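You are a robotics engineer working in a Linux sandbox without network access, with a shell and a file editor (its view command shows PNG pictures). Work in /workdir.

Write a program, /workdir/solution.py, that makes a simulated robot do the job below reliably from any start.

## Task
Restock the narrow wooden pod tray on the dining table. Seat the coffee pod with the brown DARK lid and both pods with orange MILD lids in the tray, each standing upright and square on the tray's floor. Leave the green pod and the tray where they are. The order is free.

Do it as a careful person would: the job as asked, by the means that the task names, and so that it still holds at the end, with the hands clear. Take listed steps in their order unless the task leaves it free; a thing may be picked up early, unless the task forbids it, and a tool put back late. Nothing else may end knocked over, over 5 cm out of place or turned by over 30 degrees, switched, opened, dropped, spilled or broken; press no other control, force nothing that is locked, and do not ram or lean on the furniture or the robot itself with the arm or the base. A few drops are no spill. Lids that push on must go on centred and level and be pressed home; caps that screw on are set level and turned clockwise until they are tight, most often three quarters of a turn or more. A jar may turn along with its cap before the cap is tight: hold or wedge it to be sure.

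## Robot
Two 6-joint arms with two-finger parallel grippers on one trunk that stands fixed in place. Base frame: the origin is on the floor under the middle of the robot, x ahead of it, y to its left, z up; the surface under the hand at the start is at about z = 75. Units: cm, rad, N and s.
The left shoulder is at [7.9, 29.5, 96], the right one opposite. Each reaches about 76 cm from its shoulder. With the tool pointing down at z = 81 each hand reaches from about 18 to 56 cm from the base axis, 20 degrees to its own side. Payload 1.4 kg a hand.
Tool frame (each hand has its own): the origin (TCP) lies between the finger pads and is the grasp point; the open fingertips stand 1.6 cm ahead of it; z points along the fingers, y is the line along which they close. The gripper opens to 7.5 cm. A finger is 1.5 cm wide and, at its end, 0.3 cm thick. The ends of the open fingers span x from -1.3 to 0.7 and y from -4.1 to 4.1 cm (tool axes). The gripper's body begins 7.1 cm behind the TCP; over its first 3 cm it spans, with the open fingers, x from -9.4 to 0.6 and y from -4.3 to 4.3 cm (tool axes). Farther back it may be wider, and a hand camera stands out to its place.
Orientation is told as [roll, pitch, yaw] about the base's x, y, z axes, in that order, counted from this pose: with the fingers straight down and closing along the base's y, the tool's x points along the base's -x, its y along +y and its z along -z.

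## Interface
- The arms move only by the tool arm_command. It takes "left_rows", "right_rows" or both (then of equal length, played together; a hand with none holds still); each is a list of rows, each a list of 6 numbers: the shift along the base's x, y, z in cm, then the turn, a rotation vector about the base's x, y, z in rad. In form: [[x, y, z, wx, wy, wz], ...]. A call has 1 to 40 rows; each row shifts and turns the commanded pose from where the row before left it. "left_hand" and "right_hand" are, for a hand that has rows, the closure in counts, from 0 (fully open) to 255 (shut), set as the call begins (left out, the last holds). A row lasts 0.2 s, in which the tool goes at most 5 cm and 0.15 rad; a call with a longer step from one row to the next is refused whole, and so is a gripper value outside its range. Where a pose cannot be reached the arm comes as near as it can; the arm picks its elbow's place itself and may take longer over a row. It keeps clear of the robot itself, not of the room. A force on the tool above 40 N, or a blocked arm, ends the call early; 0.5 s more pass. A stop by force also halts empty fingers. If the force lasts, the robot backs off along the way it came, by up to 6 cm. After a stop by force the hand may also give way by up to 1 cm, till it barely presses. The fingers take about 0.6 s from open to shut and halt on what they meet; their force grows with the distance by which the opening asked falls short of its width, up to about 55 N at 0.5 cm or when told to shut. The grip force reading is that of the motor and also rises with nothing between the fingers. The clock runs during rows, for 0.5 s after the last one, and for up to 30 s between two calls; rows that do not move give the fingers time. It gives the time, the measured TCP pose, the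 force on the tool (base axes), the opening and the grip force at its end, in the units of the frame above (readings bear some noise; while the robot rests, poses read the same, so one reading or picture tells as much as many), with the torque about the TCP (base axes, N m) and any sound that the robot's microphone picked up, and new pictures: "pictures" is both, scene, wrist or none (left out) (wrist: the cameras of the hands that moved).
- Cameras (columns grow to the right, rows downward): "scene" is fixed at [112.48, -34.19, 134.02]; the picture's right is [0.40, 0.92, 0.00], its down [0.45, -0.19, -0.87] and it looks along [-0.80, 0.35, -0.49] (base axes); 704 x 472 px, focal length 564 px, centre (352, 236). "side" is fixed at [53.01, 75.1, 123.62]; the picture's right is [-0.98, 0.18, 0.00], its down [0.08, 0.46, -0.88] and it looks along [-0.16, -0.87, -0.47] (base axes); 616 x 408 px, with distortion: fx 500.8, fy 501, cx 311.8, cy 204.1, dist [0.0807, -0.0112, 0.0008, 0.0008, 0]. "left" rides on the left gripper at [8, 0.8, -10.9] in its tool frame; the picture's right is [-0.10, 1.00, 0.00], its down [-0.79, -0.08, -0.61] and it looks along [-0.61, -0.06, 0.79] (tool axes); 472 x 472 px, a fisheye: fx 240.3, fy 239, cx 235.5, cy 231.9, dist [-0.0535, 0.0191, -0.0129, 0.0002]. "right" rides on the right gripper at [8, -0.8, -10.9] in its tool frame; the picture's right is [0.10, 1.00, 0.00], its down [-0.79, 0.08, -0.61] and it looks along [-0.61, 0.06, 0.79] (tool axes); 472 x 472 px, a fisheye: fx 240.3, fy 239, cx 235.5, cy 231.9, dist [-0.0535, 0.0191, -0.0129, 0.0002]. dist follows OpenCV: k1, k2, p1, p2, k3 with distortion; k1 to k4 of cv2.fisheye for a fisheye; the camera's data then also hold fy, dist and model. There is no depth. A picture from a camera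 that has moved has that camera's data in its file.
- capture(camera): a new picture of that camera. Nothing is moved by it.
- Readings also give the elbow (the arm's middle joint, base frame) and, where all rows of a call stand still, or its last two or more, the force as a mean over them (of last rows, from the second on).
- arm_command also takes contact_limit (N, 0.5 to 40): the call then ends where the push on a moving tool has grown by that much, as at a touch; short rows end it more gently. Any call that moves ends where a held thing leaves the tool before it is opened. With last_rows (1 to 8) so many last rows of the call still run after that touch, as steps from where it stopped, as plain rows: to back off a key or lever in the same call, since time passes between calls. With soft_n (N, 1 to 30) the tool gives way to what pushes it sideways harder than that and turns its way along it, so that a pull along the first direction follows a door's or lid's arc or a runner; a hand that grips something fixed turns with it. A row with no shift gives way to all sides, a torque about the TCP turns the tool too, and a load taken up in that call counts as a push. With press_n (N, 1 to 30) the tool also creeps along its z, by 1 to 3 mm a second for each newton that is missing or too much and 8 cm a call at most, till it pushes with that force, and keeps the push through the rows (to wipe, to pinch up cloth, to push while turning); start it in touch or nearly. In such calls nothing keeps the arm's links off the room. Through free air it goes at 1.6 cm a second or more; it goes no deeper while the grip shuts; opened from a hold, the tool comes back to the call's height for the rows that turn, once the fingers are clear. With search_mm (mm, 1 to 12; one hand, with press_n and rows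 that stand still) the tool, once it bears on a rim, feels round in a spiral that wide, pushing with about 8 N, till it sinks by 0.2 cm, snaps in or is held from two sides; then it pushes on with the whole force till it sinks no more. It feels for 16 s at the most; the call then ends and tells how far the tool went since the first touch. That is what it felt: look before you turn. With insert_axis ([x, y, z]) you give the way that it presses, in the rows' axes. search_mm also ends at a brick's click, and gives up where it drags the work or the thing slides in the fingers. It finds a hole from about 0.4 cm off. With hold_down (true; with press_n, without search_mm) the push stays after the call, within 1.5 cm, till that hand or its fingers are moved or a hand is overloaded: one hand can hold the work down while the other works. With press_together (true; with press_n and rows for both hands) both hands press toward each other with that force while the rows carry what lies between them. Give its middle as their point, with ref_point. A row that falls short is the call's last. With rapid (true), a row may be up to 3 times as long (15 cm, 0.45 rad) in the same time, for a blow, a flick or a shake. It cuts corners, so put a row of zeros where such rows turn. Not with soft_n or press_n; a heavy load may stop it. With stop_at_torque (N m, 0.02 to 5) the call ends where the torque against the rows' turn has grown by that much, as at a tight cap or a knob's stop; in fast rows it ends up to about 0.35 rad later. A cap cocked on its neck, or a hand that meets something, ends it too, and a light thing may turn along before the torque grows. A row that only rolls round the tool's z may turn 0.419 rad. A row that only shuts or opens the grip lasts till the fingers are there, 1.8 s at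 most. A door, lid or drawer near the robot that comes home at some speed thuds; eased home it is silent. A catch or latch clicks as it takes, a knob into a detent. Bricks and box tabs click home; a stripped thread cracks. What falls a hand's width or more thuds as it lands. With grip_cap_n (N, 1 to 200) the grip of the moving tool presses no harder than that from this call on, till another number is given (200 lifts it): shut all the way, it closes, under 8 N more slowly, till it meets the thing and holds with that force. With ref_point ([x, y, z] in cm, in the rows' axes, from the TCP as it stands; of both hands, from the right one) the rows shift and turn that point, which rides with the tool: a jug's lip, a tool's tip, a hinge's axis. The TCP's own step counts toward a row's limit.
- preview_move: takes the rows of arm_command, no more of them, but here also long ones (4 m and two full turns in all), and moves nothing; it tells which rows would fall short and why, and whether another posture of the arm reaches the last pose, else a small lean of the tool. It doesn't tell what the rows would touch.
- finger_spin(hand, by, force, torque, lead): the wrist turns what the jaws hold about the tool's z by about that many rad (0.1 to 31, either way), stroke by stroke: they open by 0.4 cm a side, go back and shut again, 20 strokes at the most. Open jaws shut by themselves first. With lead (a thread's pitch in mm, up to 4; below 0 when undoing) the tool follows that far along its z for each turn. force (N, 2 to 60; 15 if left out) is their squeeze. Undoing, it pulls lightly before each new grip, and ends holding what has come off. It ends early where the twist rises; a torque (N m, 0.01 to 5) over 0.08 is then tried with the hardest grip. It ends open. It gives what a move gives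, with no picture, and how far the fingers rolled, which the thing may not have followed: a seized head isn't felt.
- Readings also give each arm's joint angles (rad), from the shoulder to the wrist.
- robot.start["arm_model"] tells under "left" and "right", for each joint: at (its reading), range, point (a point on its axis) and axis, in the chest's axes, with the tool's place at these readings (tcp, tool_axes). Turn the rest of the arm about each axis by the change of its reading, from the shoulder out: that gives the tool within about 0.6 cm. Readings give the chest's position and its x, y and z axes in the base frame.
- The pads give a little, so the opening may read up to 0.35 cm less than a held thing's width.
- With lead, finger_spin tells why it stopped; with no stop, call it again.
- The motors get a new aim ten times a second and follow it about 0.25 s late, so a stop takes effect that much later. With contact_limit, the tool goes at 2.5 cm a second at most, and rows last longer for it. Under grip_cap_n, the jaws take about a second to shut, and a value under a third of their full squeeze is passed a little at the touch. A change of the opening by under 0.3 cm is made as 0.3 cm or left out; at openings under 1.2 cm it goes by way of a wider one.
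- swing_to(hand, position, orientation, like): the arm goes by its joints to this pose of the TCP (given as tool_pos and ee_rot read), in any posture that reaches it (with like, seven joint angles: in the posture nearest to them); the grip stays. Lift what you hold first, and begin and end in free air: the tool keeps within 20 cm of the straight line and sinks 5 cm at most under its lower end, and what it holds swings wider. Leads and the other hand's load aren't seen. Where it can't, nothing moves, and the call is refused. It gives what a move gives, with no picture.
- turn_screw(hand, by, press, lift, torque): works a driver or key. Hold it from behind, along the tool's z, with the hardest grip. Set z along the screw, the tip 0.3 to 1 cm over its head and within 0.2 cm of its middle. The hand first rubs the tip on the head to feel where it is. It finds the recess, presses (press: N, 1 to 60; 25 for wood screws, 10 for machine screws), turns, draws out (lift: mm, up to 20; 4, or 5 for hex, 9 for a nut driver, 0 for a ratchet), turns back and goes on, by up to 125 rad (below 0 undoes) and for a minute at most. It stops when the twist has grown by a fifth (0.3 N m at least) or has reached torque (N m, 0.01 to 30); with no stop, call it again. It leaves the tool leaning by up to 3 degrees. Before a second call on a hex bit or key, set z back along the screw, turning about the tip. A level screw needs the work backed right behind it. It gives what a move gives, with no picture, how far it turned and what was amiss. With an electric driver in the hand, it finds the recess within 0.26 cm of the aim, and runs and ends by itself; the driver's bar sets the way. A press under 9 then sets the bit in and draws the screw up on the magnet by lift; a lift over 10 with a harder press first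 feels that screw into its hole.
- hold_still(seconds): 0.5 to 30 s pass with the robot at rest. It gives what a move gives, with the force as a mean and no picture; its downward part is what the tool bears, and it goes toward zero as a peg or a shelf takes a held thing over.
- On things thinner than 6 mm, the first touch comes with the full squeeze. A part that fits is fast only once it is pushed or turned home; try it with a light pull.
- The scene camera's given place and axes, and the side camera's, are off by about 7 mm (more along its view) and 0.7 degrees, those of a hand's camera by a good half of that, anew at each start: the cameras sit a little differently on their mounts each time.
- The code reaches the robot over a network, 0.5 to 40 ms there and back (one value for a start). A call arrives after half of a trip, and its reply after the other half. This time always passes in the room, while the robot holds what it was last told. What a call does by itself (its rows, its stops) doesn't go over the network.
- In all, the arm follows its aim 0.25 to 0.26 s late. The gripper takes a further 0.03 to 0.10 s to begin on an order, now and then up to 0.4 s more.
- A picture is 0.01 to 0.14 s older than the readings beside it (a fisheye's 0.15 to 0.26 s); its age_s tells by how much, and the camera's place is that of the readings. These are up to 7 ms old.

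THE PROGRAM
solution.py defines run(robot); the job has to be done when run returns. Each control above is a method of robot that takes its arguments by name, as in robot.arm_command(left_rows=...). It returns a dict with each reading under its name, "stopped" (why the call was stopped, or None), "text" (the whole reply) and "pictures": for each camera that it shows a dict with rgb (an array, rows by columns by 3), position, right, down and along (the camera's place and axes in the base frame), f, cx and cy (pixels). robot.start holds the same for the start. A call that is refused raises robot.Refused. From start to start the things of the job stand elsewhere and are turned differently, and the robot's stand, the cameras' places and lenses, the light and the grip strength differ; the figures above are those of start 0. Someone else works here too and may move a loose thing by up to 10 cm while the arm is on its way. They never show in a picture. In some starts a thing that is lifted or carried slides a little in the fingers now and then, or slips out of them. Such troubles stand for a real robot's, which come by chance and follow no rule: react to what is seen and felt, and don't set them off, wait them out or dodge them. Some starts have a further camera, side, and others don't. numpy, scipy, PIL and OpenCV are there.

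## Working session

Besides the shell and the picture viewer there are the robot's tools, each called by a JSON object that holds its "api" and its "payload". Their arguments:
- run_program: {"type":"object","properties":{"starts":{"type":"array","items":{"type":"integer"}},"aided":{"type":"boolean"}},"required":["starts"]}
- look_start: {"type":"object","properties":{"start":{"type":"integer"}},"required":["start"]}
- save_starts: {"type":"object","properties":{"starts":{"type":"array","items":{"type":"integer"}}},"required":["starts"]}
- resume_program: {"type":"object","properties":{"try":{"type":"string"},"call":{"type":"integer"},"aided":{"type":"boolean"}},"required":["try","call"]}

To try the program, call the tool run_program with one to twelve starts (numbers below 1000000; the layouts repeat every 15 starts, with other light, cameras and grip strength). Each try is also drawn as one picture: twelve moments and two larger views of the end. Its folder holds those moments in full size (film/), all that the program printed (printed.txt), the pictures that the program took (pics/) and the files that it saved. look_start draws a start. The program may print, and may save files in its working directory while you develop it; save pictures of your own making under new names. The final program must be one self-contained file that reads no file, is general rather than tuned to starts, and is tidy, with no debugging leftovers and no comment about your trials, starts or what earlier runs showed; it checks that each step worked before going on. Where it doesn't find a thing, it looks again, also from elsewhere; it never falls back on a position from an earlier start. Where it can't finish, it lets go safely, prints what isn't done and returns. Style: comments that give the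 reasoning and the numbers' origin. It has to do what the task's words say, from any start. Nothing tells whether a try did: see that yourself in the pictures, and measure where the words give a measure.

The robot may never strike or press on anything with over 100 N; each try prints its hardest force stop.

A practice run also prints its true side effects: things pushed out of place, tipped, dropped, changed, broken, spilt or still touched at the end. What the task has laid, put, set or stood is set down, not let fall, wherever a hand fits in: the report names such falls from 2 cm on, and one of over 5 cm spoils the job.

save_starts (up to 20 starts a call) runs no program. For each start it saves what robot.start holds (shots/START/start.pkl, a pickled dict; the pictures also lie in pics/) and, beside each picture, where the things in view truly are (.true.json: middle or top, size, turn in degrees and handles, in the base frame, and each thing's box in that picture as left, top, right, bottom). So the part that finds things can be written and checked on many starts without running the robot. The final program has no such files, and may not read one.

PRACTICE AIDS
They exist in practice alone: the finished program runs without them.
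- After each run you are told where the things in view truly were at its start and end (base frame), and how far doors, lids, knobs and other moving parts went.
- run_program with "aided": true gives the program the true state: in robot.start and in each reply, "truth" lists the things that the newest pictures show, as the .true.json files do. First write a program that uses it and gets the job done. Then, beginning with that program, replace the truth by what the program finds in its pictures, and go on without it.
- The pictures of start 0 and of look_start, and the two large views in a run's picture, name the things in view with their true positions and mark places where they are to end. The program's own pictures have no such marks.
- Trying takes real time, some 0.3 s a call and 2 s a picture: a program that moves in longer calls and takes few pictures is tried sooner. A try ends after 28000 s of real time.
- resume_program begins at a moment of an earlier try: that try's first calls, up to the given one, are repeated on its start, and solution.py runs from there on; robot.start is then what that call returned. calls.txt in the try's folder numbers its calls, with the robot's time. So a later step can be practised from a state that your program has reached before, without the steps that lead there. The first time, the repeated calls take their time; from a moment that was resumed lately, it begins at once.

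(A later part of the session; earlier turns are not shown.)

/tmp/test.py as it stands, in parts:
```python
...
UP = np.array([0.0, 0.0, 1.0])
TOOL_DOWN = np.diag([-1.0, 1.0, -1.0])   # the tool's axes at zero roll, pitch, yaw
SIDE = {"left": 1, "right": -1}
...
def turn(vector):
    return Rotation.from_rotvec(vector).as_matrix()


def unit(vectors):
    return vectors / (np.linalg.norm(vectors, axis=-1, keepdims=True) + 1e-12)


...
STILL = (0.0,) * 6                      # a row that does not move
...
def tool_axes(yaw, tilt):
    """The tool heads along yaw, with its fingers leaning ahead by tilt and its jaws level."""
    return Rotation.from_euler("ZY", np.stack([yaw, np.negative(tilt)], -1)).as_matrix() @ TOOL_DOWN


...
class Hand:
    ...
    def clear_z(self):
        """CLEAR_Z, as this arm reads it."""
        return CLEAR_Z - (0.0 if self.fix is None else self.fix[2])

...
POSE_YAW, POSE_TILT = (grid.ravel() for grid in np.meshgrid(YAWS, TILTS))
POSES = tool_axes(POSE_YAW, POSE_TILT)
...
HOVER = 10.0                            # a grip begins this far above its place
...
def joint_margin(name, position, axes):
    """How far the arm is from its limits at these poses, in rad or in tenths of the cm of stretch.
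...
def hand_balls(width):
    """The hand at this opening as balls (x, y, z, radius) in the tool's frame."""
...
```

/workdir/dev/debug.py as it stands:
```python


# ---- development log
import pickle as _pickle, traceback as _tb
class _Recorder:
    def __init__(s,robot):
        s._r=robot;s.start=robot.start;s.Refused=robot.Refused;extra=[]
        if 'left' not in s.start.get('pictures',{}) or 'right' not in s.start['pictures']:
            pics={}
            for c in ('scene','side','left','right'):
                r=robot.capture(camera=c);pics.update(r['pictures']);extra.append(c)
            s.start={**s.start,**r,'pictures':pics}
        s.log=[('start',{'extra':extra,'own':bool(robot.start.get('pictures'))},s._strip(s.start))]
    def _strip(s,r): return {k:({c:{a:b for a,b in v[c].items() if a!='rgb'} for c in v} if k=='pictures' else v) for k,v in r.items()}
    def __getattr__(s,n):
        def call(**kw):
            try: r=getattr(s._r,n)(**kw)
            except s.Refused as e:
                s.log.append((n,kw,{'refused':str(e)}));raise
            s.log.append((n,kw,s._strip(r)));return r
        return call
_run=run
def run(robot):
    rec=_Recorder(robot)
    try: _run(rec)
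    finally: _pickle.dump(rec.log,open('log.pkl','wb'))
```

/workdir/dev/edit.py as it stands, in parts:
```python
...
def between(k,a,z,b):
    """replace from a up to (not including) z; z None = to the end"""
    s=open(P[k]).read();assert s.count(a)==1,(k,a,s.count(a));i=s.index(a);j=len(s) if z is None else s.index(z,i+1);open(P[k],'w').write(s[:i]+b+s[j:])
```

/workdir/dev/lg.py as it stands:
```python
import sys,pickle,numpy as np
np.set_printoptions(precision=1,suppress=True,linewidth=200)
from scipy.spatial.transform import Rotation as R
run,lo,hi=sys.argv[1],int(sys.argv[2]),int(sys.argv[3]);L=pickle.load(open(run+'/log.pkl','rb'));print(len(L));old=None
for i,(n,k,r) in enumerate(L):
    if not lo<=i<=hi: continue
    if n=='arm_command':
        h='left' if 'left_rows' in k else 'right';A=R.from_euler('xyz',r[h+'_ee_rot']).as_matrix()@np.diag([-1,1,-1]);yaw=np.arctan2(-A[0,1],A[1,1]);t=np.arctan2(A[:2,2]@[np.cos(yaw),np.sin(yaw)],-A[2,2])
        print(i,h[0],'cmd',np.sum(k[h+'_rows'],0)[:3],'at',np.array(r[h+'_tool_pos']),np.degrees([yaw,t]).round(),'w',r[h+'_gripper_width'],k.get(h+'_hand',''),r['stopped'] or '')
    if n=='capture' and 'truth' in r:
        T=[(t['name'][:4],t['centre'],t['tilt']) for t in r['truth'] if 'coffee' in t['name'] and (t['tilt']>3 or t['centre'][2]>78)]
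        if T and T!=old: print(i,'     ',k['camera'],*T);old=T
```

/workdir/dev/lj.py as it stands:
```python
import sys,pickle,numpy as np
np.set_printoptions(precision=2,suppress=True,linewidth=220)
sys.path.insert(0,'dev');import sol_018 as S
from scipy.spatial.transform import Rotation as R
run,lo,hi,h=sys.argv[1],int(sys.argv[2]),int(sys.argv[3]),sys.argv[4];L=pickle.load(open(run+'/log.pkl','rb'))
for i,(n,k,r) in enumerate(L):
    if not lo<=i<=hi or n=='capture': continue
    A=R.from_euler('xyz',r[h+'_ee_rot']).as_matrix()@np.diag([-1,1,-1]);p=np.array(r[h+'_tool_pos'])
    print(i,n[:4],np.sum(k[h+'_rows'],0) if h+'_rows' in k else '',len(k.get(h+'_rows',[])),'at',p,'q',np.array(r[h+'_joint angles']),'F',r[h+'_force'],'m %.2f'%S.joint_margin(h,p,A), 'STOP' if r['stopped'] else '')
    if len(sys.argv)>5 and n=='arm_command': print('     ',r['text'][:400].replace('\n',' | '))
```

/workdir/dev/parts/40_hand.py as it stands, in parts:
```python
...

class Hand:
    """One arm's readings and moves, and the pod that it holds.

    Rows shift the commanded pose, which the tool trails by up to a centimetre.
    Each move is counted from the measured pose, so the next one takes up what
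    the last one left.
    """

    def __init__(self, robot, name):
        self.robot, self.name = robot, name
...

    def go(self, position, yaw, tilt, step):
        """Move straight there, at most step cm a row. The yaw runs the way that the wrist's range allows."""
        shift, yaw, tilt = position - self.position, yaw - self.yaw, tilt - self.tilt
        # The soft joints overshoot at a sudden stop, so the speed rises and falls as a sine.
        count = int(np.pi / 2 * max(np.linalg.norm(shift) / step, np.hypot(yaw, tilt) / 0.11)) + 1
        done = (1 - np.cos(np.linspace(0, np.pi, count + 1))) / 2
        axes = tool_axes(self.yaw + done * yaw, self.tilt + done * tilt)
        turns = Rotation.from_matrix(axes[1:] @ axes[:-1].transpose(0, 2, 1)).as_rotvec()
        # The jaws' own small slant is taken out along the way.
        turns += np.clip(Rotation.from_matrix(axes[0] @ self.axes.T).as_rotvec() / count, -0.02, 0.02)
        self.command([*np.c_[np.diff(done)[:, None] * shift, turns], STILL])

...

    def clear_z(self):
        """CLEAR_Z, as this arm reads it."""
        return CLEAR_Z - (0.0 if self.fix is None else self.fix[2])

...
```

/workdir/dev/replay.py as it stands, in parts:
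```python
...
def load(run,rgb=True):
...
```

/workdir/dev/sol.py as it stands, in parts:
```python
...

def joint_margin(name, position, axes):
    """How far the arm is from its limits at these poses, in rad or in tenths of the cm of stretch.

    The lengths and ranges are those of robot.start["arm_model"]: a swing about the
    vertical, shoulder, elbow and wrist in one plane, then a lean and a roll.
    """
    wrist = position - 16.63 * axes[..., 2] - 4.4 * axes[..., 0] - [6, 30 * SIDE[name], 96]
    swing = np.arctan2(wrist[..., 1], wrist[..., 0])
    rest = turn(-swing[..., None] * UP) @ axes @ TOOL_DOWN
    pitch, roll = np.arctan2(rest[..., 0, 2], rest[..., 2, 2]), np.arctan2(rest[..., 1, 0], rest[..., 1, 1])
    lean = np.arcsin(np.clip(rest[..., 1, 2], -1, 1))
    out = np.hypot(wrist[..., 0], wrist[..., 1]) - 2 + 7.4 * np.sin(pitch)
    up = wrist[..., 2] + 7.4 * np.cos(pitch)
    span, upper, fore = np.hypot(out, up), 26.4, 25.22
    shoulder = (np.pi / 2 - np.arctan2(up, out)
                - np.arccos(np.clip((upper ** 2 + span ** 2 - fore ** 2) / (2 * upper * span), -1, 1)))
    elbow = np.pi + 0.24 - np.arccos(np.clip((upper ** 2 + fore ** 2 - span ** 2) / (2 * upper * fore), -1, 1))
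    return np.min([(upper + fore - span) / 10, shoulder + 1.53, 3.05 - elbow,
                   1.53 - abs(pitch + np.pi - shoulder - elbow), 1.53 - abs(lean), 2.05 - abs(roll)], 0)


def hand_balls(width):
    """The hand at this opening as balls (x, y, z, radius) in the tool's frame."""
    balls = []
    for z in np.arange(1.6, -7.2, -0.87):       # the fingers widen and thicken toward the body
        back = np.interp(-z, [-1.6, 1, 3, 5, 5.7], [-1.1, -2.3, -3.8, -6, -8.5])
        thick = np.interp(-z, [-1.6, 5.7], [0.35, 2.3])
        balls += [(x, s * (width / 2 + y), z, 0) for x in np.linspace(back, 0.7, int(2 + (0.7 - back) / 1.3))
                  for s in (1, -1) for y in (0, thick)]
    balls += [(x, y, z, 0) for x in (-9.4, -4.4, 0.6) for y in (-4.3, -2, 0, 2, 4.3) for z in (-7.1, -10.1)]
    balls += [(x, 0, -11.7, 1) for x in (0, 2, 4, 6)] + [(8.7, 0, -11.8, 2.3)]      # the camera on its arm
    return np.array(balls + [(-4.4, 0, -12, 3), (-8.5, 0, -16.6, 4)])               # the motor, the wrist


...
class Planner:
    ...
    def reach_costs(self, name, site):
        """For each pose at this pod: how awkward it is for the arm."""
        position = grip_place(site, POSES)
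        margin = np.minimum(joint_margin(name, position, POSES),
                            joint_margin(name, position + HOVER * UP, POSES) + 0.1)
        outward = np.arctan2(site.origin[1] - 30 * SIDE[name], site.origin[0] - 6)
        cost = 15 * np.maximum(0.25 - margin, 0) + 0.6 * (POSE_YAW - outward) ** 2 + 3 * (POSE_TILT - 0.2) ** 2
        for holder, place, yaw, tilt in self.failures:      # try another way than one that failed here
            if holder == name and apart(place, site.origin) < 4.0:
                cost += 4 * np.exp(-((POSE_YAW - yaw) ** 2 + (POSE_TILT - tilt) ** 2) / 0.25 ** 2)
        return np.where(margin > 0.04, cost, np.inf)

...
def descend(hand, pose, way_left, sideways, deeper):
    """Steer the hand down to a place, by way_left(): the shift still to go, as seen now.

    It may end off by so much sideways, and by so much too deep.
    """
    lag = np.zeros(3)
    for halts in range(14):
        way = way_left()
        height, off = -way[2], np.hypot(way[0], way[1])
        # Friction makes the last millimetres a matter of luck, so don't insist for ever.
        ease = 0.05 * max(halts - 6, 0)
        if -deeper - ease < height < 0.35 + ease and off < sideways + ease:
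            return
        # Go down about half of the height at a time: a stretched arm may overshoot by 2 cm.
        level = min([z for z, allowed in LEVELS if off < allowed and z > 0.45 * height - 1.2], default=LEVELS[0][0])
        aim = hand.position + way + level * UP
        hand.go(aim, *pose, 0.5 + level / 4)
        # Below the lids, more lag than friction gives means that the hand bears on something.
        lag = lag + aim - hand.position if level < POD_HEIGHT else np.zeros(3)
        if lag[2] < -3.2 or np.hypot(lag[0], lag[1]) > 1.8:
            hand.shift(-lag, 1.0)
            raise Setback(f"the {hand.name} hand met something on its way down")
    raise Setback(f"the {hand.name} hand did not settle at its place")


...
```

```bash
cd /workdir; cat > dev/tpath.py <<'E'
# how close to its limits did the commanded path come, in all runs so far?
import sys,pickle,glob,numpy as np
np.set_printoptions(precision=2,suppress=True,linewidth=220)
sys.path.insert(0,'dev');import sol_018 as S
from scipy.spatial.transform import Rotation as R
out=[]
for run in sorted(glob.glob('runs/01[2-9]_start*')):
    try: L=pickle.load(open(run+'/log.pkl','rb'))
    except Exception: continue
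    prev=L[0][2]
    for i,(n,k,r) in enumerate(L):
        if 'refused' in r: continue
        if n=='arm_command':
            h='left' if 'left_rows' in k else 'right'
            A=R.from_euler('xyz',prev[h+'_ee_rot']).as_matrix()@np.diag([-1,1,-1]);p=np.array(prev[h+'_tool_pos'])
            P=[p];AA=[A]
            for row in np.array(k[h+'_rows']):
                p=p+row[:3];A=S.turn(row[3:])@A;P.append(p);AA.append(A)
            m=S.joint_margin(h,np.array(P),np.array(AA))
            short=np.linalg.norm(P[-1]-r[h+'_tool_pos'])
            out.append((m.min(),run,i,m[0],m[-1],short,r[h+'_joint angles'][3],bool(r['stopped']),[l for l in r['text'].split('\n') if 'short' in l or 'reach' in l]))
        if 'left_tool_pos' in r: prev=r
out.sort(key=lambda o:o[0]);seen={}
for o in out:
    if o[0]>0.08: break
    seen[o[1]]=seen.get(o[1],0)+1
    if seen[o[1]]<=2: print('%.2f %s %d start %.2f end %.2f short %.1f elbow %.2f'%o[:7],o[7],str(o[8])[:140])
print(len(out),len({o[1] for o in out}))
E
python3 dev/tpath.py
```

```text
-0.80 runs/019_start110 285 start -0.01 end 0.13 short 4.8 elbow 0.93 False ['left hand out of reach, approached as far as the arm can: row 9 (row 9: joint 4 at its end (1 is at the shoulder); short by 0.2 cm and 0.0
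-0.80 runs/019_start110 430 start 0.00 end 0.24 short 2.3 elbow 0.28 False ['left hand out of reach, approached as far as the arm can: row 8 (row 8: joint 4 at its end (1 is at the shoulder); short by 0.2 cm and 0.0
-0.54 runs/019_start107 153 start 0.22 end 1.05 short 22.8 elbow 0.35 False ['left hand out of reach, approached as far as the arm can: row 8 (row 8: joint 4 at its end (1 is at the shoulder); short by 0.3 cm and 0.0
-0.43 runs/017_start75 366 start 0.00 end -0.00 short 14.9 elbow 1.00 False ['left hand out of reach, approached as far as the arm can: row 3 (row 3: joint 4 at its end (1 is at the shoulder); short by 0.3 cm and 0.0
-0.21 runs/019_start113 131 start 0.02 end 0.29 short 2.6 elbow 0.45 True []
-0.20 runs/019_start113 124 start 1.12 end 0.27 short 3.2 elbow 0.33 False ['right hand out of reach, approached as far as the arm can: row 14 (row 14: joint 4 at its end (1 is at the shoulder); short by 0.2 cm and 
-0.18 runs/017_start75 359 start 0.00 end 0.14 short 14.4 elbow 0.97 False ['left hand out of reach, approached as far as the arm can: row 4 (row 4: joint 4 at its end (1 is at the shoulder); short by 0.5 cm and 0.0
-0.08 runs/019_start107 172 start 0.03 end -0.08 short 2.9 elbow 0.47 True ["left hand out of reach, approached as far as the arm can: row 3 (row 3: the arm can't take that pose from this posture; short by 1.9 cm an
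-0.07 runs/013_start39 385 start 0.28 end -0.07 short 2.1 elbow 0.79 False ['right hand out of reach, approached as far as the arm can: row 6 (row 6: joint 4 at its end (1 is at the shoulder); short by 1.0 cm and 0.
-0.04 runs/013_start39 368 start 0.36 end -0.04 short 0.4 elbow 0.79 False []
-0.02 runs/018_start100 86 start 0.07 end -0.02 short 1.0 elbow 0.36 False []
-0.01 runs/012_start40 84 start 0.08 end -0.01 short 1.1 elbow 0.29 False []
-0.01 runs/019_start116 545 start -0.01 end 0.37 short 0.4 elbow 1.78 False []
-0.01 runs/015_start31 1239 start -0.01 end 0.37 short 0.5 elbow 1.78 False []
-0.01 runs/015_start31 1583 start -0.01 end 0.37 short 0.6 elbow 1.79 False []
-0.01 runs/013_start30 348 start -0.01 end 0.37 short 0.4 elbow 1.78 False []
-0.01 runs/015_start30 327 start -0.01 end 0.37 short 0.5 elbow 1.79 False []
-0.00 runs/019_start106 147 start -0.00 end 0.37 short 0.5 elbow 1.79 False []
-0.00 runs/015_start30 339 start -0.00 end 0.37 short 0.4 elbow 1.78 False []
-0.00 runs/014_start30 156 start -0.00 end 0.37 short 0.3 elbow 1.78 False []
-0.00 runs/019_start118 192 start -0.00 end 0.37 short 0.4 elbow 1.79 False []
-0.00 runs/019_start115 312 start -0.00 end 0.36 short 0.4 elbow 1.78 False []
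-0.00 runs/019_start118 261 start -0.00 end 0.37 short 0.4 elbow 1.78 False []
-0.00 runs/013_start31 133 start -0.00 end 0.37 short 0.6 elbow 1.78 False []
-0.00 runs/013_start31 66 start -0.00 end 0.37 short 0.5 elbow 1.78 False []
-0.00 runs/019_start109 53 start -0.00 end 0.37 short 0.5 elbow 1.77 False []
-0.00 runs/019_start115 119 start -0.00 end 0.37 short 0.5 elbow 1.80 False []
-0.00 runs/019_start111 223 start -0.00 end 0.37 short 0.4 elbow 1.78 False []
-0.00 runs/013_start33 53 start -0.00 end 0.36 short 0.2 elbow 1.78 False []
-0.00 runs/019_start111 307 start -0.00 end 0.37 short 0.3 elbow 1.78 False []
-0.00 runs/013_start30 488 start -0.00 end 0.36 short 0.2 elbow 1.78 False []
0.00 runs/019_start106 53 start 0.00 end 0.37 short 0.3 elbow 1.79 False []
0.00 runs/019_start116 174 start 0.00 end 0.37 short 0.2 elbow 1.78 False []
0.00 runs/013_start33 253 start 0.00 end 0.37 short 0.5 elbow 1.78 False []
0.00 runs/012_start40 88 start 0.00 end 1.27 short 1.2 elbow 1.76 False []
0.00 runs/019_start105 175 start 0.00 end 0.36 short 0.5 elbow 1.78 False []
0.01 runs/014_start30 20 start 0.01 end 0.36 short 0.3 elbow 1.78 False []
0.01 runs/017_start83 177 start 0.01 end 0.37 short 0.1 elbow 1.77 False []
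0.01 runs/019_start109 65 start 0.01 end 0.37 short 0.3 elbow 1.78 False []
0.01 runs/018_start100 90 start 0.01 end 1.26 short 0.3 elbow 1.77 False []
0.01 runs/019_start105 163 start 0.01 end 0.36 short 0.4 elbow 1.78 False []
0.01 runs/017_start83 185 start 0.08 end 0.01 short 1.2 elbow 0.86 False []
0.04 runs/018_start104 1 start 0.04 end 0.37 short 0.3 elbow 1.78 False []
0.04 runs/018_start99 1 start 0.04 end 0.37 short 0.4 elbow 1.79 False []
0.08 runs/017_start72 1 start 0.08 end 0.37 short 0.3 elbow 1.80 False []
4125 45
```

```bash
cd /workdir; cat dev/tplan3.py; cat dev/edit.py dev/mk.sh dev/t.sh; python3 dev/lj.py runs/018_start100 66 92 right | cut -c1-190; python3 dev/lj.py runs/018_start100 66 92 left | cut -c1-190 | grep -v "arm_  0" | tail -22
```

```text
import sys,pickle,glob,json,time;sys.path.insert(0,'/workdir/dev')
import numpy as np
from replay import module
from multiprocessing import Pool
M=module('/workdir/dev/sol.py')
def one(s):
    d=pickle.load(open(f'/workdir/shots/{s}/start.pkl','rb'));V=[M.View(d['pictures'][c]) for c in('scene','side')];S=[M.look(v) for v in V];W=M.merge(S,M.WANTED)
    spots=M.SPOTS[sum(map(M.bareness,V)).min(1)>2];loose=W.coloured('warm');out=f'{s} n={len(loose)} spots {len(spots)} x>={spots[:,0].min():.0f} '
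    while loose:
        m=M.Planner(W,loose,spots,[]).next_move()
        if m is None: out+='NONE';break
        out+=f'| {m.name[0]} {m.cost:.1f} {"" if m.seats else "HALT"} {np.degrees([*m.grip,*m.put]).round().astype(int).tolist()} '
        W.pods.remove(m.pod);loose.remove(m.pod);W.pods.append(m.goal)
        if not m.seats: loose.append(m.goal)
    return out
with Pool(2) as p: print(*p.map(one,range(15)),sep='\n')
P={k:f'/workdir/dev/parts/{v}.py' for k,v in dict(D='10_head',V='20_view',T='30_things',S='35_scene',H='40_hand',P='50_plan',J='60_job',F='37_fallen').items()}
def sub(k,a,b):
    s=open(P[k]).read();assert s.count(a)==1,(k,a,s.count(a));open(P[k],'w').write(s.replace(a,b))
def between(k,a,z,b):
    """replace from a up to (not including) z; z None = to the end"""
    s=open(P[k]).read();assert s.count(a)==1,(k,a,s.count(a));i=s.index(a);j=len(s) if z is None else s.index(z,i+1);open(P[k],'w').write(s[:i]+b+s[j:])
cat /workdir/dev/parts/*.py > /workdir/dev/sol.py
cat /workdir/dev/sol.py /workdir/dev/debug.py > /workdir/dev/sol_dev.py
OMP_NUM_THREADS=1 python3 /workdir/dev/replay.py "$@" | sed 's/np.float64//g;s/array//g;s/(\[/[/g;s/\])/]/g;s/  */ /g;s/\[ /[/g' | cut -c1-170
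66 hold  0 at [ 32.85 -37.94  98.08] q [-0.27  0.02  0.    1.79  1.17  1.47 -0.55] F [-0.9, 0.8, -0.1] m 0.36 
68 arm_  0 at [ 32.85 -37.94  98.08] q [-0.27  0.02  0.    1.79  1.17  1.47 -0.55] F [-0.9, -0.2, -0.1] m 0.36 
69 hold  0 at [ 32.85 -37.94  98.08] q [-0.27  0.02  0.    1.79  1.17  1.47 -0.55] F [-1.1, 0.0, -0.5] m 0.36 
71 arm_  0 at [ 32.85 -37.94  98.08] q [-0.27  0.02  0.    1.79  1.17  1.47 -0.55] F [-1.5, 0.5, 0.0] m 0.36 
72 hold  0 at [ 32.85 -37.94  98.08] q [-0.27  0.02  0.    1.79  1.17  1.47 -0.55] F [-1.0, 0.6, -0.1] m 0.36 
74 arm_  0 at [ 32.85 -37.94  98.08] q [-0.27  0.02  0.    1.79  1.17  1.47 -0.55] F [-0.9, 0.6, 0.3] m 0.36 
75 hold  0 at [ 32.85 -37.94  98.08] q [-0.27  0.02  0.    1.79  1.17  1.47 -0.55] F [-0.7, 0.6, 0.3] m 0.36 
77 arm_  0 at [ 32.85 -37.95  98.08] q [-0.27  0.02  0.    1.79  1.17  1.47 -0.55] F [-0.2, 0.5, 0.5] m 0.36 
78 hold  0 at [ 32.85 -37.95  98.08] q [-0.27  0.02  0.    1.79  1.17  1.47 -0.55] F [-0.6, 0.2, -0.1] m 0.36 
80 arm_  0 at [ 32.86 -37.94  98.08] q [-0.27  0.02  0.    1.79  1.17  1.47 -0.56] F [-1.2, 0.1, -0.5] m 0.36 
81 hold  0 at [ 32.86 -37.95  98.08] q [-0.27  0.02  0.    1.79  1.17  1.47 -0.56] F [-0.7, 1.3, -0.4] m 0.36 
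83 arm_  0 at [ 32.86 -37.95  98.08] q [-0.27  0.02  0.    1.79  1.17  1.47 -0.56] F [-1.2, -0.1, 0.1] m 0.36 
84 arm_  0 at [ 32.86 -37.95  98.08] q [-0.27  0.02  0.    1.79  1.17  1.47 -0.56] F [-1.2, 0.2, -0.6] m 0.36 
85 arm_  0 at [ 32.86 -37.95  98.08] q [-0.27  0.02  0.    1.79  1.17  1.47 -0.56] F [-0.6, 0.4, 0.3] m 0.36 
86 arm_  0 at [ 32.86 -37.95  98.08] q [-0.27  0.02  0.    1.79  1.17  1.47 -0.56] F [-1.1, 0.5, -0.1] m 0.36 
87 hold  0 at [ 32.86 -37.95  98.08] q [-0.27  0.02  0.    1.79  1.17  1.47 -0.56] F [-0.3, 1.1, -0.2] m 0.36 
88 hold  0 at [ 32.87 -37.95  98.08] q [-0.27  0.02  0.    1.79  1.17  1.47 -0.56] F [-1.2, -0.2, -0.2] m 0.36 
90 arm_  0 at [ 32.87 -37.95  98.08] q [-0.27  0.02  0.    1.79  1.17  1.47 -0.56] F [-0.9, 0.4, 0.0] m 0.36 
91 hold  0 at [ 32.87 -37.95  98.08] q [-0.27  0.02  0.    1.79  1.17  1.47 -0.56] F [-1.0, 0.1, 0.0] m 0.36 
66 hold  0 at [67.41 -3.62 81.  ] q [ 0.5   1.36  0.    0.58  0.24  1.55 -0.01] F [0.5, 0.0, 1.7] m 0.07 
68 arm_ [-0.12 -0.25 -1.99  0.    0.   -0.  ] 5 at [67.34 -3.72 79.02] q [ 0.5   1.4   0.    0.58  0.2   1.55 -0.01] F [-1.8, 1.2, 2.8] m 0.08 
69 hold  0 at [67.33 -3.72 79.01] q [ 0.5   1.4   0.    0.58  0.2   1.55 -0.01] F [-1.8, 1.5, 2.9] m 0.08 
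71 arm_ [-0.16 -0.22 -1.37  0.   -0.   -0.  ] 6 at [67.22 -3.74 77.29] q [ 0.5   1.42  0.    0.59  0.17  1.55 -0.01] F [-5.3, 3.9, 1.9] m 0.08 
72 hold  0 at [67.22 -3.75 77.29] q [ 0.5   1.42  0.    0.59  0.17  1.55 -0.01] F [-4.1, 3.2, 2.0] m 0.08 
74 arm_ [-0.07 -0.3   0.34 -0.   -0.01 -0.  ] 3 at [67.16 -3.89 77.29] q [ 0.5   1.43  0.    0.59  0.17  1.56 -0.01] F [-5.1, 3.0, 1.2] m 0.08 
75 hold  0 at [67.15 -3.89 77.29] q [ 0.5   1.43  0.    0.59  0.17  1.56 -0.01] F [-4.8, 2.9, 1.4] m 0.08 
77 arm_ [-0.03 -0.17  0.36 -0.   -0.   -0.01] 3 at [67.12 -4.08 77.37] q [ 0.51  1.42  0.    0.59  0.17  1.56 -0.01] F [-2.3, 1.1, 0.2] m 0.08 
78 hold  0 at [67.12 -4.09 77.37] q [ 0.51  1.43  0.    0.59  0.17  1.56 -0.01] F [-1.9, 1.4, 0.6] m 0.08 
80 arm_ [ 0.03  0.03  0.32 -0.    0.   -0.  ] 3 at [67.16 -4.11 77.5 ] q [ 0.51  1.43  0.    0.57  0.18  1.56 -0.01] F [-4.6, 3.0, 0.3] m 0.07 
81 hold  0 at [67.16 -4.11 77.51] q [ 0.51  1.43  0.    0.57  0.18  1.56 -0.01] F [-4.9, 2.5, 0.8] m 0.07 
83 arm_ [0. 0. 0. 0. 0. 0.] 3 at [67.11 -4.17 77.57] q [ 0.51  1.43  0.    0.57  0.19  1.55 -0.01] F [-2.3, 2.1, 1.2] m 0.07 
84 arm_ [0. 0. 0. 0. 0. 0.] 3 at [67.11 -4.17 77.57] q [ 0.51  1.43  0.    0.57  0.19  1.55 -0.01] F [-1.3, 0.6, -0.1] m 0.07 
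85 arm_ [0. 0. 0. 0. 0. 0.] 3 at [67.11 -4.17 77.57] q [ 0.51  1.43  0.    0.57  0.19  1.55 -0.01] F [-1.9, 1.8, 1.8] m 0.07 
86 arm_ [ 0.   0.  10.6  0.   0.   0. ] 7 at [66.91 -3.87 87.22] q [ 0.5   1.34  0.    0.36  0.5   1.55 -0.01] F [1.7, -0.9, -0.7] m 0.01 
87 hold  0 at [66.86 -3.88 87.09] q [ 0.5   1.34  0.    0.36  0.5   1.55 -0.01] F [5.3, -2.7, -0.1] m 0.01 
88 hold  0 at [66.86 -3.88 87.09] q [ 0.5   1.34  0.    0.36  0.5   1.55 -0.01] F [6.6, -3.3, -1.7] m 0.01 
90 arm_ [-17.12   0.74   0.08  -0.01  -0.01  -0.26] 12 at [49.78 -3.21 87.49] q [ 0.62  0.58  0.    1.77 -0.16  1.44 -0.09] F [3.5, -2.0, -1.5] m 1.27 
91 hold  0 at [49.78 -3.2  87.48] q [ 0.62  0.58  0.    1.78 -0.16  1.44 -0.09] F [4.0, -2.3, -0.8] m 1.27 
```

```bash
cd /workdir; python3 - <<'E'
import pickle,glob,numpy as np
np.set_printoptions(precision=2,suppress=True,linewidth=200)
L=pickle.load(open('runs/019_start107/log.pkl','rb'));m=L[0][2]['arm_model']['left']
print({k:v for k,v in m.items()})
# force reading against elbow angle, in free air
rows=[]
for run in sorted(glob.glob('runs/01[2-9]_start*')):
    try: L=pickle.load(open(run+'/log.pkl','rb'))
    except Exception: continue
    for n,k,r in L:
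        if n=='arm_command' and 'refused' not in r and not r['stopped']:
            h='left' if 'left_rows' in k else 'right'
            rows.append((r[h+'_joint angles'][3],np.linalg.norm(r[h+'_force'])))
rows=np.array(rows)
for a,b in zip([0,.4,.5,.6,.7,.8,1,1.3],[.4,.5,.6,.7,.8,1,1.3,3]):
    s=rows[(rows[:,0]>=a)&(rows[:,0]<b),1]
    if len(s): print(a,b,len(s),np.percentile(s,[50,90,100]))
E
```

```text
{'at': [0.55152, 0.28623, 0.0, 1.60186, 1.24442, 1.56364, 0.54838], 'range': [[-2.58309, 3.01942], [-1.53589, 2.05949], [0.0, 0.0], [0.03491, 3.05433], [-1.53589, 1.53589], [0.03491, 3.10669], [-2.05949, 2.05949]], 'point': [[6.0, 30.0, -4.09], [7.7, 28.95, 0.0], [7.7, 28.95, 0.0], [14.05, 25.04, 25.33], [35.47, 11.86, 23.38], [38.89, 9.76, 16.02], [35.54, 11.79, 12.45]], 'axis': [[0.0, 0.0, -1.0], [0.5241, 0.8517, 0.0], [0.0, 0.0, 0.0], [0.5241, 0.8517, 0.0], [0.5241, 0.8517, 0.0], [0.8517, -0.524, 0.009], [-0.0039, 0.0109, 0.9999]], 'slides': [False, False, False, False, False, False, False], 'tcp': [31.19, 11.66, -0.66], 'tool_axes': [[-1.0, 0.0032, -0.0039], [0.0032, 0.9999, -0.0109], [0.0039, -0.0109, -0.9999]]}
0 0.4 14 [ 2.37  6.74 12.74]
0.4 0.5 6 [ 5.08 13.81 21.34]
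0.5 0.6 18 [3.09 5.89 6.85]
0.6 0.7 11 [2.57 8.1  8.32]
0.7 0.8 37 [ 6.61 11.46 12.19]
0.8 1 554 [ 5.03  8.68 15.68]
1 1.3 1205 [ 3.02  6.78 12.86]
1.3 3 2224 [ 2.6   4.75 21.05]
```

```bash
cd /workdir; python3 - <<'E'
import sys;sys.path.insert(0,'dev');from edit import *
# joint margins move to the hand's part
between('P','def joint_margin(name, position, axes):','def hand_balls(width):','')
sub('P','''        margin = np.minimum(joint_margin(name, position, POSES),
                            joint_margin(name, position + HOVER * UP, POSES) + 0.1)''',
'''        margin = np.minimum(joint_margins(name, position, POSES),
                            joint_margins(name, position + HOVER * UP, POSES) + 0.1).min(0)''')
sub('H','''class Hand:
''','''def wrist_of(name, position, axes):
    """The wrist's place from the shoulder's. These lengths and the next are from robot.start["arm_model"]."""
    return position - 16.63 * axes[..., 2] - 4.4 * axes[..., 0] - [6, 30 * SIDE[name], 96]


def joint_margins(name, position, axes):
    """How far the arm is from each of its limits at these poses, in rad or in tenths of the cm of stretch.

    It has a swing about the vertical; shoulder, elbow and wrist in one plane; then a lean and a roll.
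    """
    wrist = wrist_of(name, position, axes)
    swing = np.arctan2(wrist[..., 1], wrist[..., 0])
    rest = turn(-swing[..., None] * UP) @ axes @ TOOL_DOWN
    pitch, roll = np.arctan2(rest[..., 0, 2], rest[..., 2, 2]), np.arctan2(rest[..., 1, 0], rest[..., 1, 1])
    lean = np.arcsin(np.clip(rest[..., 1, 2], -1, 1))
    out = np.hypot(wrist[..., 0], wrist[..., 1]) - 2 + 7.4 * np.sin(pitch)
    up = wrist[..., 2] + 7.4 * np.cos(pitch)
    span, upper, fore = np.hypot(out, up), 26.4, 25.22
    shoulder = (np.pi / 2 - np.arctan2(up, out)
                - np.arccos(np.clip((upper ** 2 + span ** 2 - fore ** 2) / (2 * upper * span), -1, 1)))
    elbow = np.pi + 0.24 - np.arccos(np.clip((upper ** 2 + fore ** 2 - span ** 2) / (2 * upper * fore), -1, 1))
    return np.array([(upper + fore - span) / 10, shoulder + 1.53, 3.05 - elbow,
                     1.53 - abs(pitch + np.pi - shoulder - elbow), 1.53 - abs(lean), 2.05 - abs(roll)])


def within_reach(name, path, axes):
    """This path, bowed toward the shoulder where it would overstretch the arm.

    A straight elbow magnifies the joints' friction into a force stop, and may
    not bend again. So 1.3 cm of stretch is kept in hand, and 0.5 down at the pods.
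    """
    inward = -unit(wrist_of(name, path, axes) * [1, 1, 0])
    pulls = np.arange(0, 14, 0.1)
    spare = np.interp(path[:, 2], [81, 87], [0.05, 0.13])
    # A pull is only worth making where it gains a fifth of what it gains in stretch.
    costs = [np.maximum(spare - joint_margins(name, path + pull * inward, axes), 0).sum(0) + 0.02 * pull
             for pull in pulls]
    return path + pulls[np.argmin(costs, 0), None] * inward


class Hand:
''')
between('H','    def go(self, position, yaw, tilt, step):','    def clear_z(self):','''    def follow(self, path, axes, turns):
        """Go through these places, at which the turns give the tool these axes. Gives the last aim."""
        path = within_reach(self.name, path, axes)
        self.command([*np.c_[np.diff([self.position, *path], axis=0), turns], STILL])
        return path[-1]

    def go(self, position, yaw, tilt, step):
        """Move there, at most step cm a row. The yaw runs the way that the wrist's range allows."""
        shift, yaw, tilt = position - self.position, yaw - self.yaw, tilt - self.tilt
        # The soft joints overshoot at a sudden stop, so the speed rises and falls as a sine.
        count = int(np.pi / 2 * max(np.linalg.norm(shift) / step, np.hypot(yaw, tilt) / 0.11)) + 1
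        done = (1 - np.cos(np.linspace(0, np.pi, count + 1))) / 2
        axes = tool_axes(self.yaw + done * yaw, self.tilt + done * tilt)
        turns = Rotation.from_matrix(axes[1:] @ axes[:-1].transpose(0, 2, 1)).as_rotvec()
        # The jaws' own small slant is taken out along the way.
        turns += np.clip(Rotation.from_matrix(axes[0] @ self.axes.T).as_rotvec() / count, -0.02, 0.02)
        return self.follow(self.position + done[1:, None] * shift, axes[1:], turns)

    def shift(self, by, step):
        count = int(np.linalg.norm(by) / step) + 1
        self.follow(self.position + np.linspace(by / count, by, count), self.axes, np.zeros((count, 3)))

''')
sub('J','''        aim = hand.position + way + level * UP
        hand.go(aim, *pose, 0.5 + level / 4)
''','''        aim = hand.go(hand.position + way + level * UP, *pose, 0.5 + level / 4)
''')
E
sh dev/mk.sh; cat > dev/tbow.py <<'E'
# bow all logged commands; then random pairs of reachable poses
import sys,pickle,glob,time,numpy as np
np.set_printoptions(precision=2,suppress=True,linewidth=220)
sys.path.insert(0,'dev');import sol as S
from scipy.spatial.transform import Rotation as R
class H(S.Hand):
    def __init__(s,name,p,yaw,tilt): s.name,s.position,s.yaw,s.tilt,s.axes=name,p,yaw,tilt,S.tool_axes(yaw,tilt)
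    def command(s,rows): s.rows=np.array(rows,float)
def check(h):
    p,A=h.position,h.axes;P=[];AA=[]
    for row in h.rows: p=p+row[:3];A=S.turn(row[3:])@A;P.append(p);AA.append(A)
    m=S.joint_margins(h.name,np.array(P),np.array(AA));return m.min(1),np.linalg.norm(h.rows[:,:3],axis=1).max(),np.abs(np.diff(h.rows[:,:3],axis=0)).max()
rng=np.random.default_rng(0)
def pose(z):
    while 1:
        p=np.array([rng.uniform(25,72),rng.uniform(-20,50),z]);k=rng.integers(len(S.POSES))
        if S.joint_margins('left',p-10*S.UP,S.POSES[k]).min()>.04 and S.joint_margins('left',p,S.POSES[k]).min()>-.06: return p,S.POSE_YAW[k],S.POSE_TILT[k]
out=[];t=time.time()
for i in range(600):
    a,b=pose(88),pose(88)
    if i%3==0: a=(np.array([33.,38,98]),-.3,.2)
    if i%3==1: b=(np.array([33.,38,98]),-.3,.2)
    h=H('left',*a);e=h.go(*b,4.0);m,step,acc=check(h);out.append([*m,step,acc,np.linalg.norm(e-b[0])])
    if m.min()<-.07 or step>4.9: print(a,b,m,step)
out=np.array(out);print((time.time()-t)/600);print(out.min(0),np.percentile(out,[1,5,95,99],axis=0),out.max(0),sep='\n')
E
python3 dev/tbow.py | tail -40
```

```text
0.009844446976979573
[0.13 0.97 0.32 0.1  0.57 0.05 0.08 0.01 0.  ]
[[0.13 1.12 0.4  0.13 0.59 0.07 0.34 0.03 0.  ]
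 [0.14 1.34 0.6  0.13 0.71 0.15 0.61 0.05 0.  ]
 [1.51 2.11 1.48 0.6  1.43 1.5  3.93 1.38 0.3 ]
 [1.95 2.33 1.9  0.96 1.44 1.72 3.98 2.78 2.6 ]]
[2.82 2.57 2.35 1.3  1.49 1.91 4.79 5.6  3.9 ]
```

```bash
cd /workdir; python3 - <<'E'
import sys;sys.path.insert(0,'dev');from edit import *
sub('H','''        self.command([*np.c_[np.diff([self.position, *path], axis=0), turns], STILL])
''','''        rows = np.c_[np.diff([self.position, *path], axis=0), turns]
        parts = np.linalg.norm(rows[:, :3], axis=1).astype(int) // 5 + 1    # a row is 5 cm at most
        self.command([*np.repeat(rows / parts[:, None], parts, 0), STILL])
''')
E
sh dev/mk.sh; cut -c1-120 runs/019_start116/printed.txt;  python3 dev/lg.py runs/019_start116 0 420 | cut -c1-130 | awk 'NR>45' | grep -v -E "at \[ ?(3[234]|4[12789])\.[0-9 ]+ +-?[0-9. ]+ +9[789]" | head -120
```

```text
Setback: the pod has moved
dropped 2 [([-16.6, -12.8, 2.3], 180)]
Setback: the pod slipped out
Setback: the pod came down off its place
Setback: the right hand met something on its way down
Setback: the right hand met something on its way down
Setback: the right hand met something on its way down
Setback: the right hand met something on its way down
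Setback: the right hand met something on its way down
Setback: the place for the pod is not in sight
Setback: the right hand met something on its way down
capped
Not done: 2 of the three pods were seen standing in the tray.
101 r cmd [-0.4 -0.1 -2.9] at [ 46.  -13.6  81.1] [22.  9.] w 4.4  
103       right ('mild', [46.5, -13.7, 79.7], 0)
104 r cmd [ 0.3  0.2 -1.2] at [ 46.5 -13.2  80.1] [23. 10.] w 4.4  
106       right ('mild', [47.0, -13.4, 78.7], 1)
107 r cmd [ 0.   0.  -0.5] at [ 46.5 -13.2  79.7] [23. 10.] w 4.4  
109       right ('mild', [47.0, -13.4, 78.2], 1)
110 r cmd [ 0.   0.  -0.5] at [ 46.5 -13.2  79.2] [23. 10.] w 4.4  
113 r cmd [ 0.   0.  -0.5] at [ 46.5 -13.2  79.2] [23. 10.] w 4.4  
116 r cmd [0.  0.  0.4] at [ 46.5 -13.2  79.2] [23. 11.] w 4.4  
117 r cmd [0. 0. 0.] at [ 46.4 -13.3  79. ] [23. 10.] w 6.21 44 
118 r cmd [0.  0.  9.6] at [ 46.  -13.4  87.4] [23.  9.] w 6.21  
119 r cmd [0. 0. 0.] at [ 46.  -13.5  87.6] [23.  8.] w 7.51 0 
127 r cmd [-21.1 -18.6   1.4] at [ 25.4 -32.   89.6] [-7.  1.] w 7.51  
130 r cmd [ 0.6 -0.8 -0.6] at [ 25.8 -32.7  89. ] [-37.   4.] w 7.51  
134 r cmd [ 0.5 -0.8 -4. ] at [ 26.4 -33.4  85.2] [-38.   6.] w 7.51  
137 r cmd [-0.2  0.2 -3.1] at [ 26.2 -33.4  82.2] [-38.   5.] w 7.51  
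140 r cmd [-0.1  0.3 -1.8] at [ 26.  -33.2  80.3] [-37.   5.] w 7.51  
143 r cmd [-0.   0.2 -1.4] at [ 26.1 -32.9  78.8] [-38.   5.] w 7.51  
146 r cmd [0. 0. 0.] at [ 26.  -32.9  78.8] [-38.   5.] w 4.4 255 
147 r cmd [0.  0.  9.6] at [ 25.6 -32.8  87.8] [-38.   4.] w 4.4  
150       right ('dark', [23.9, -28.3, 77.3], 180)
151 r cmd [0. 0. 0.] at [ 25.9 -33.   88.4] [-38.   5.] w 6.16 44 
152 r cmd [0. 0. 0.] at [ 25.9 -33.   88.4] [-38.   5.] w 7.45 0 
187 r cmd [-9.3  9.9 -9.8] at [ 23.9 -28.4  88. ] [-15. -39.] w 7.45  
190 r cmd [-0.5  0.1 -0.3] at [ 23.4 -28.   87.7] [  7. -40.] w 7.45  
194 r cmd [-0.1 -0.6 -4.1] at [ 23.4 -28.4  83.9] [  8. -40.] w 7.45  
197 r cmd [-0.2 -0.  -3.3] at [ 23.1 -28.5  80.6] [  8. -40.] w 7.45  
200 r cmd [ 0.   0.2 -1.8] at [ 23.1 -28.5  78.8] [  8. -40.] w 7.45  
203 r cmd [-0.   0.3 -1.4] at [ 23.  -28.3  77.4] [  8. -40.] w 7.45  
206 r cmd [0. 0. 0.] at [ 23.1 -28.2  77.3] [  8. -40.] w 4.24 255 
207 r cmd [ 0.   0.  10.8] at [ 22.8 -28.3  87.7] [  8. -41.] w 4.24  
209       right ('dark', [23.5, -28.3, 87.7], 179)
210 r cmd [ 7.1 -4.  -0.6] at [ 29.9 -32.1  87.2] [-59.  45.] w 4.24  
212       right ('dark', [29.9, -32.3, 87.1], 95)
213       right ('dark', [30.0, -32.3, 87.2], 95)
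214 r cmd [ 3.  -5.5 -0.5] at [ 32.8 -37.5  86.8] [-60.  46.] w 4.24  
216       right ('dark', [32.8, -37.5, 86.7], 95)
217 r cmd [ 0.1 -0.  -6. ] at [ 33.4 -37.6  81.1] [-60.  45.] w 4.24  
219       right ('dark', [33.5, -37.5, 80.9], 95)
220 r cmd [-0.5  0.  -2.1] at [ 32.9 -37.6  79.1] [-60.  45.] w 4.24  
222       right ('dark', [33.0, -37.5, 78.9], 95)
223 r cmd [ 0.   0.  -1.4] at [ 32.7 -37.6  77.7] [-60.  45.] w 4.24  
225       right ('dark', [32.8, -37.5, 77.5], 96)
226 r cmd [ 0.   0.  -0.5] at [ 33.  -37.9  77.6] [-60.  46.] w 4.24  
228       right ('dark', [33.2, -37.8, 77.4], 95)
229 r cmd [ 0.   0.  -0.5] at [ 33.4 -38.1  77.5] [-61.  47.] w 4.24  
231       right ('dark', [33.6, -38.1, 77.4], 93)
232 r cmd [ 0.   0.  -0.5] at [ 33.5 -38.2  77.4] [-61.  48.] w 4.24  
234       right ('dark', [33.7, -38.2, 77.3], 91)
235 r cmd [ 0.   0.  -0.5] at [ 33.6 -38.3  77.1] [-61.  48.] w 4.24  
237       right ('dark', [33.8, -38.3, 77.3], 90)
238 r cmd [ 0.   0.  -0.5] at [ 33.8 -38.4  76.9] [-61.  49.] w 4.24  
240       right ('dark', [33.9, -38.3, 77.3], 90)
241 r cmd [0.  0.  1.5] at [ 33.4 -38.   77.1] [-60.  47.] w 4.24  
242 r cmd [ 0.   0.  10.9] at [ 32.5 -37.7  87.2] [-60.  45.] w 4.24  
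244       right ('dark', [32.4, -37.6, 87.3], 91)
245 r cmd [-4.2 11.8 -0.1] at [ 28.6 -25.6  87.5] [-30.  45.] w 4.24  
247       right ('dark', [28.7, -26.0, 87.6], 90)
248 r cmd [-2.9 42.  -0.5] at [25.8 15.9 87.3] [29. 45.] w 4.24  
250       right ('dark', [26.6, 15.1, 86.8], 91)
251       right ('dark', [26.5, 15.3, 86.8], 91)
252 r cmd [ 7.8  5.  -1.3] at [33.3 21.2 86.1] [31. 45.] w 4.24  
254       right ('dark', [33.8, 20.6, 85.5], 91)
255 r cmd [ 0.3 -0.3 -5.9] at [33.8 21.  80.7] [30. 45.] w 4.24  
257       right ('dark', [34.4, 20.3, 80.0], 91)
258 r cmd [-0.2 -0.1 -2.2] at [33.5 20.9 78.2] [30. 44.] w 4.24  
260       right ('dark', [34.2, 20.0, 77.6], 92)
261 r cmd [ 0.1  0.  -1.2] at [33.8 21.4 77.9] [30. 46.] w 4.24  
263       right ('dark', [34.6, 20.5, 77.3], 90)
264 r cmd [-0.2 -0.5 -1. ] at [33.9 21.4 77.8] [30. 46.] w 4.24  
266       right ('dark', [34.6, 20.6, 77.3], 90)
267 r cmd [-0.3 -0.5 -0.9] at [33.9 21.4 77.8] [30. 46.] w 4.24  
268 r cmd [0.9 1.6 2.9] at [34.  21.4 78. ] [30. 43.] w 4.24  
269 r cmd [ 0.  0. 10.] at [33.8 20.9 86. ] [30. 41.] w 4.24  
271       right ('dark', [34.4, 20.2, 85.3], 95)
272 r cmd [ -5.5 -11.    1.1] at [28.5 10.2 88. ] [30. 45.] w 4.24  
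274       right ('dark', [29.2, 9.4, 87.5], 90)
275 r cmd [ 5.8  3.5 -1. ] at [34.2 13.7 87.8] [60. 46.] w 4.21  
277       right ('dark', [34.6, 13.2, 87.3], 90)
278       right ('dark', [34.7, 13.2, 87.3], 90)
279 r cmd [ 4.8  7.9 -1.9] at [39.2 21.5 86.2] [60. 45.] w 4.21  
281       right ('dark', [39.9, 20.8, 85.5], 91)
282 r cmd [-0.3  0.  -6. ] at [39.  21.7 80.4] [60. 45.] w 4.21  
284       right ('dark', [39.7, 20.9, 79.7], 91)
285 r cmd [-0.  -0.2 -2. ] at [38.9 21.7 78.4] [60. 45.] w 4.21  
287       right ('dark', [39.7, 20.9, 77.7], 91)
288 r cmd [ 0.  -0.1 -1.4] at [39.1 22.  77.9] [60. 46.] w 4.21  
290       right ('dark', [39.9, 21.2, 77.3], 90)
291 r cmd [-0.2 -0.4 -1. ] at [39.1 22.2 77.8] [60. 47.] w 4.21  
293       right ('dark', [40.0, 21.4, 77.2], 89)
294 r cmd [-0.2 -0.6 -0.9] at [39.2 22.1 77.8] [60. 47.] w 4.21  
295 r cmd [0.7 1.9 2.9] at [39.3 22.5 78.1] [60. 43.] w 4.21  
296 r cmd [ 0.  0. 10.] at [38.9 21.9 85.8] [60. 40.] w 4.21  
297 r cmd [0.  0.  2.3] at [39.  22.  88.2] [60. 41.] w 4.21  
298 r cmd [-16.8 -50.4  -1.1] at [ 22.5 -28.   88.4] [  8. -38.] w 4.21  
299 r cmd [-0.3 -0.5 -5. ] at [ 22.1 -28.4  83.5] [  7. -41.] w 4.21  
300 r cmd [ 0.1 -0.1 -3. ] at [ 22.2 -28.5  80.5] [  8. -41.] w 4.21  
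301 r cmd [ 0.1  0.  -1.8] at [ 22.3 -28.5  78.8] [  8. -40.] w 4.21  
302 r cmd [-0.   0.  -1.5] at [ 22.1 -28.5  77.4] [  8. -40.] w 4.21  
303 r cmd [0. 0. 0.] at [ 22.1 -28.5  77.3] [  7. -40.] w 6.21 44 
304 r cmd [ 0.   0.  10.7] at [ 22.1 -28.6  87.4] [  8. -41.] w 6.21  
305 r cmd [0. 0. 0.] at [ 22.1 -28.6  87.4] [  8. -41.] w 7.51 0 
306       scene ('dark', [23.2, -28.1, 77.3], 180)
342 r cmd [-10.    9.9 -10. ] at [ 23.1 -28.2  87.7] [ -0. -39.] w 7.51  
346 r cmd [-0.5 -0.  -4.5] at [ 22.7 -28.2  83.5] [ -0. -40.] w 7.51  
349 r cmd [-0.2  0.1 -3. ] at [ 22.3 -28.1  80.5] [ -0. -40.] w 7.51  
352 r cmd [ 0.1  0.1 -1.8] at [ 22.3 -28.   78.7] [  0. -40.] w 7.51  
355 r cmd [ 0.1  0.2 -1.3] at [ 22.4 -27.9  77.4] [  0. -40.] w 7.51  
358 r cmd [0. 0. 0.] at [ 22.4 -27.7  77.2] [  0. -40.] w 4.24 255 
359 r cmd [ 0.   0.  10.8] at [ 22.2 -27.9  87.6] [  0. -40.] w 4.24  
361       right ('dark', [22.9, -27.8, 87.6], 180)
362 r cmd [ 6.1  2.  -0.6] at [ 28.4 -25.6  87.4] [-29.  45.] w 4.24  
364       right ('dark', [28.6, -26.0, 87.2], 95)
365 r cmd [-2.7 34.  -0.4] at [25.7  8.  86.9] [29. 45.] w 4.24  
367       right ('dark', [26.5, 7.3, 86.2], 96)
368       right ('dark', [26.5, 7.4, 86.3], 95)
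369 r cmd [ 7.8  4.9 -0.4] at [33.4 13.3 86.7] [30. 46.] w 4.24  
371       right ('dark', [33.9, 12.7, 85.9], 95)
372 r cmd [ 0.2 -0.4 -6. ] at [33.7 13.1 80.9] [30. 45.] w 4.24  
374       right ('dark', [34.3, 12.4, 80.2], 96)
```

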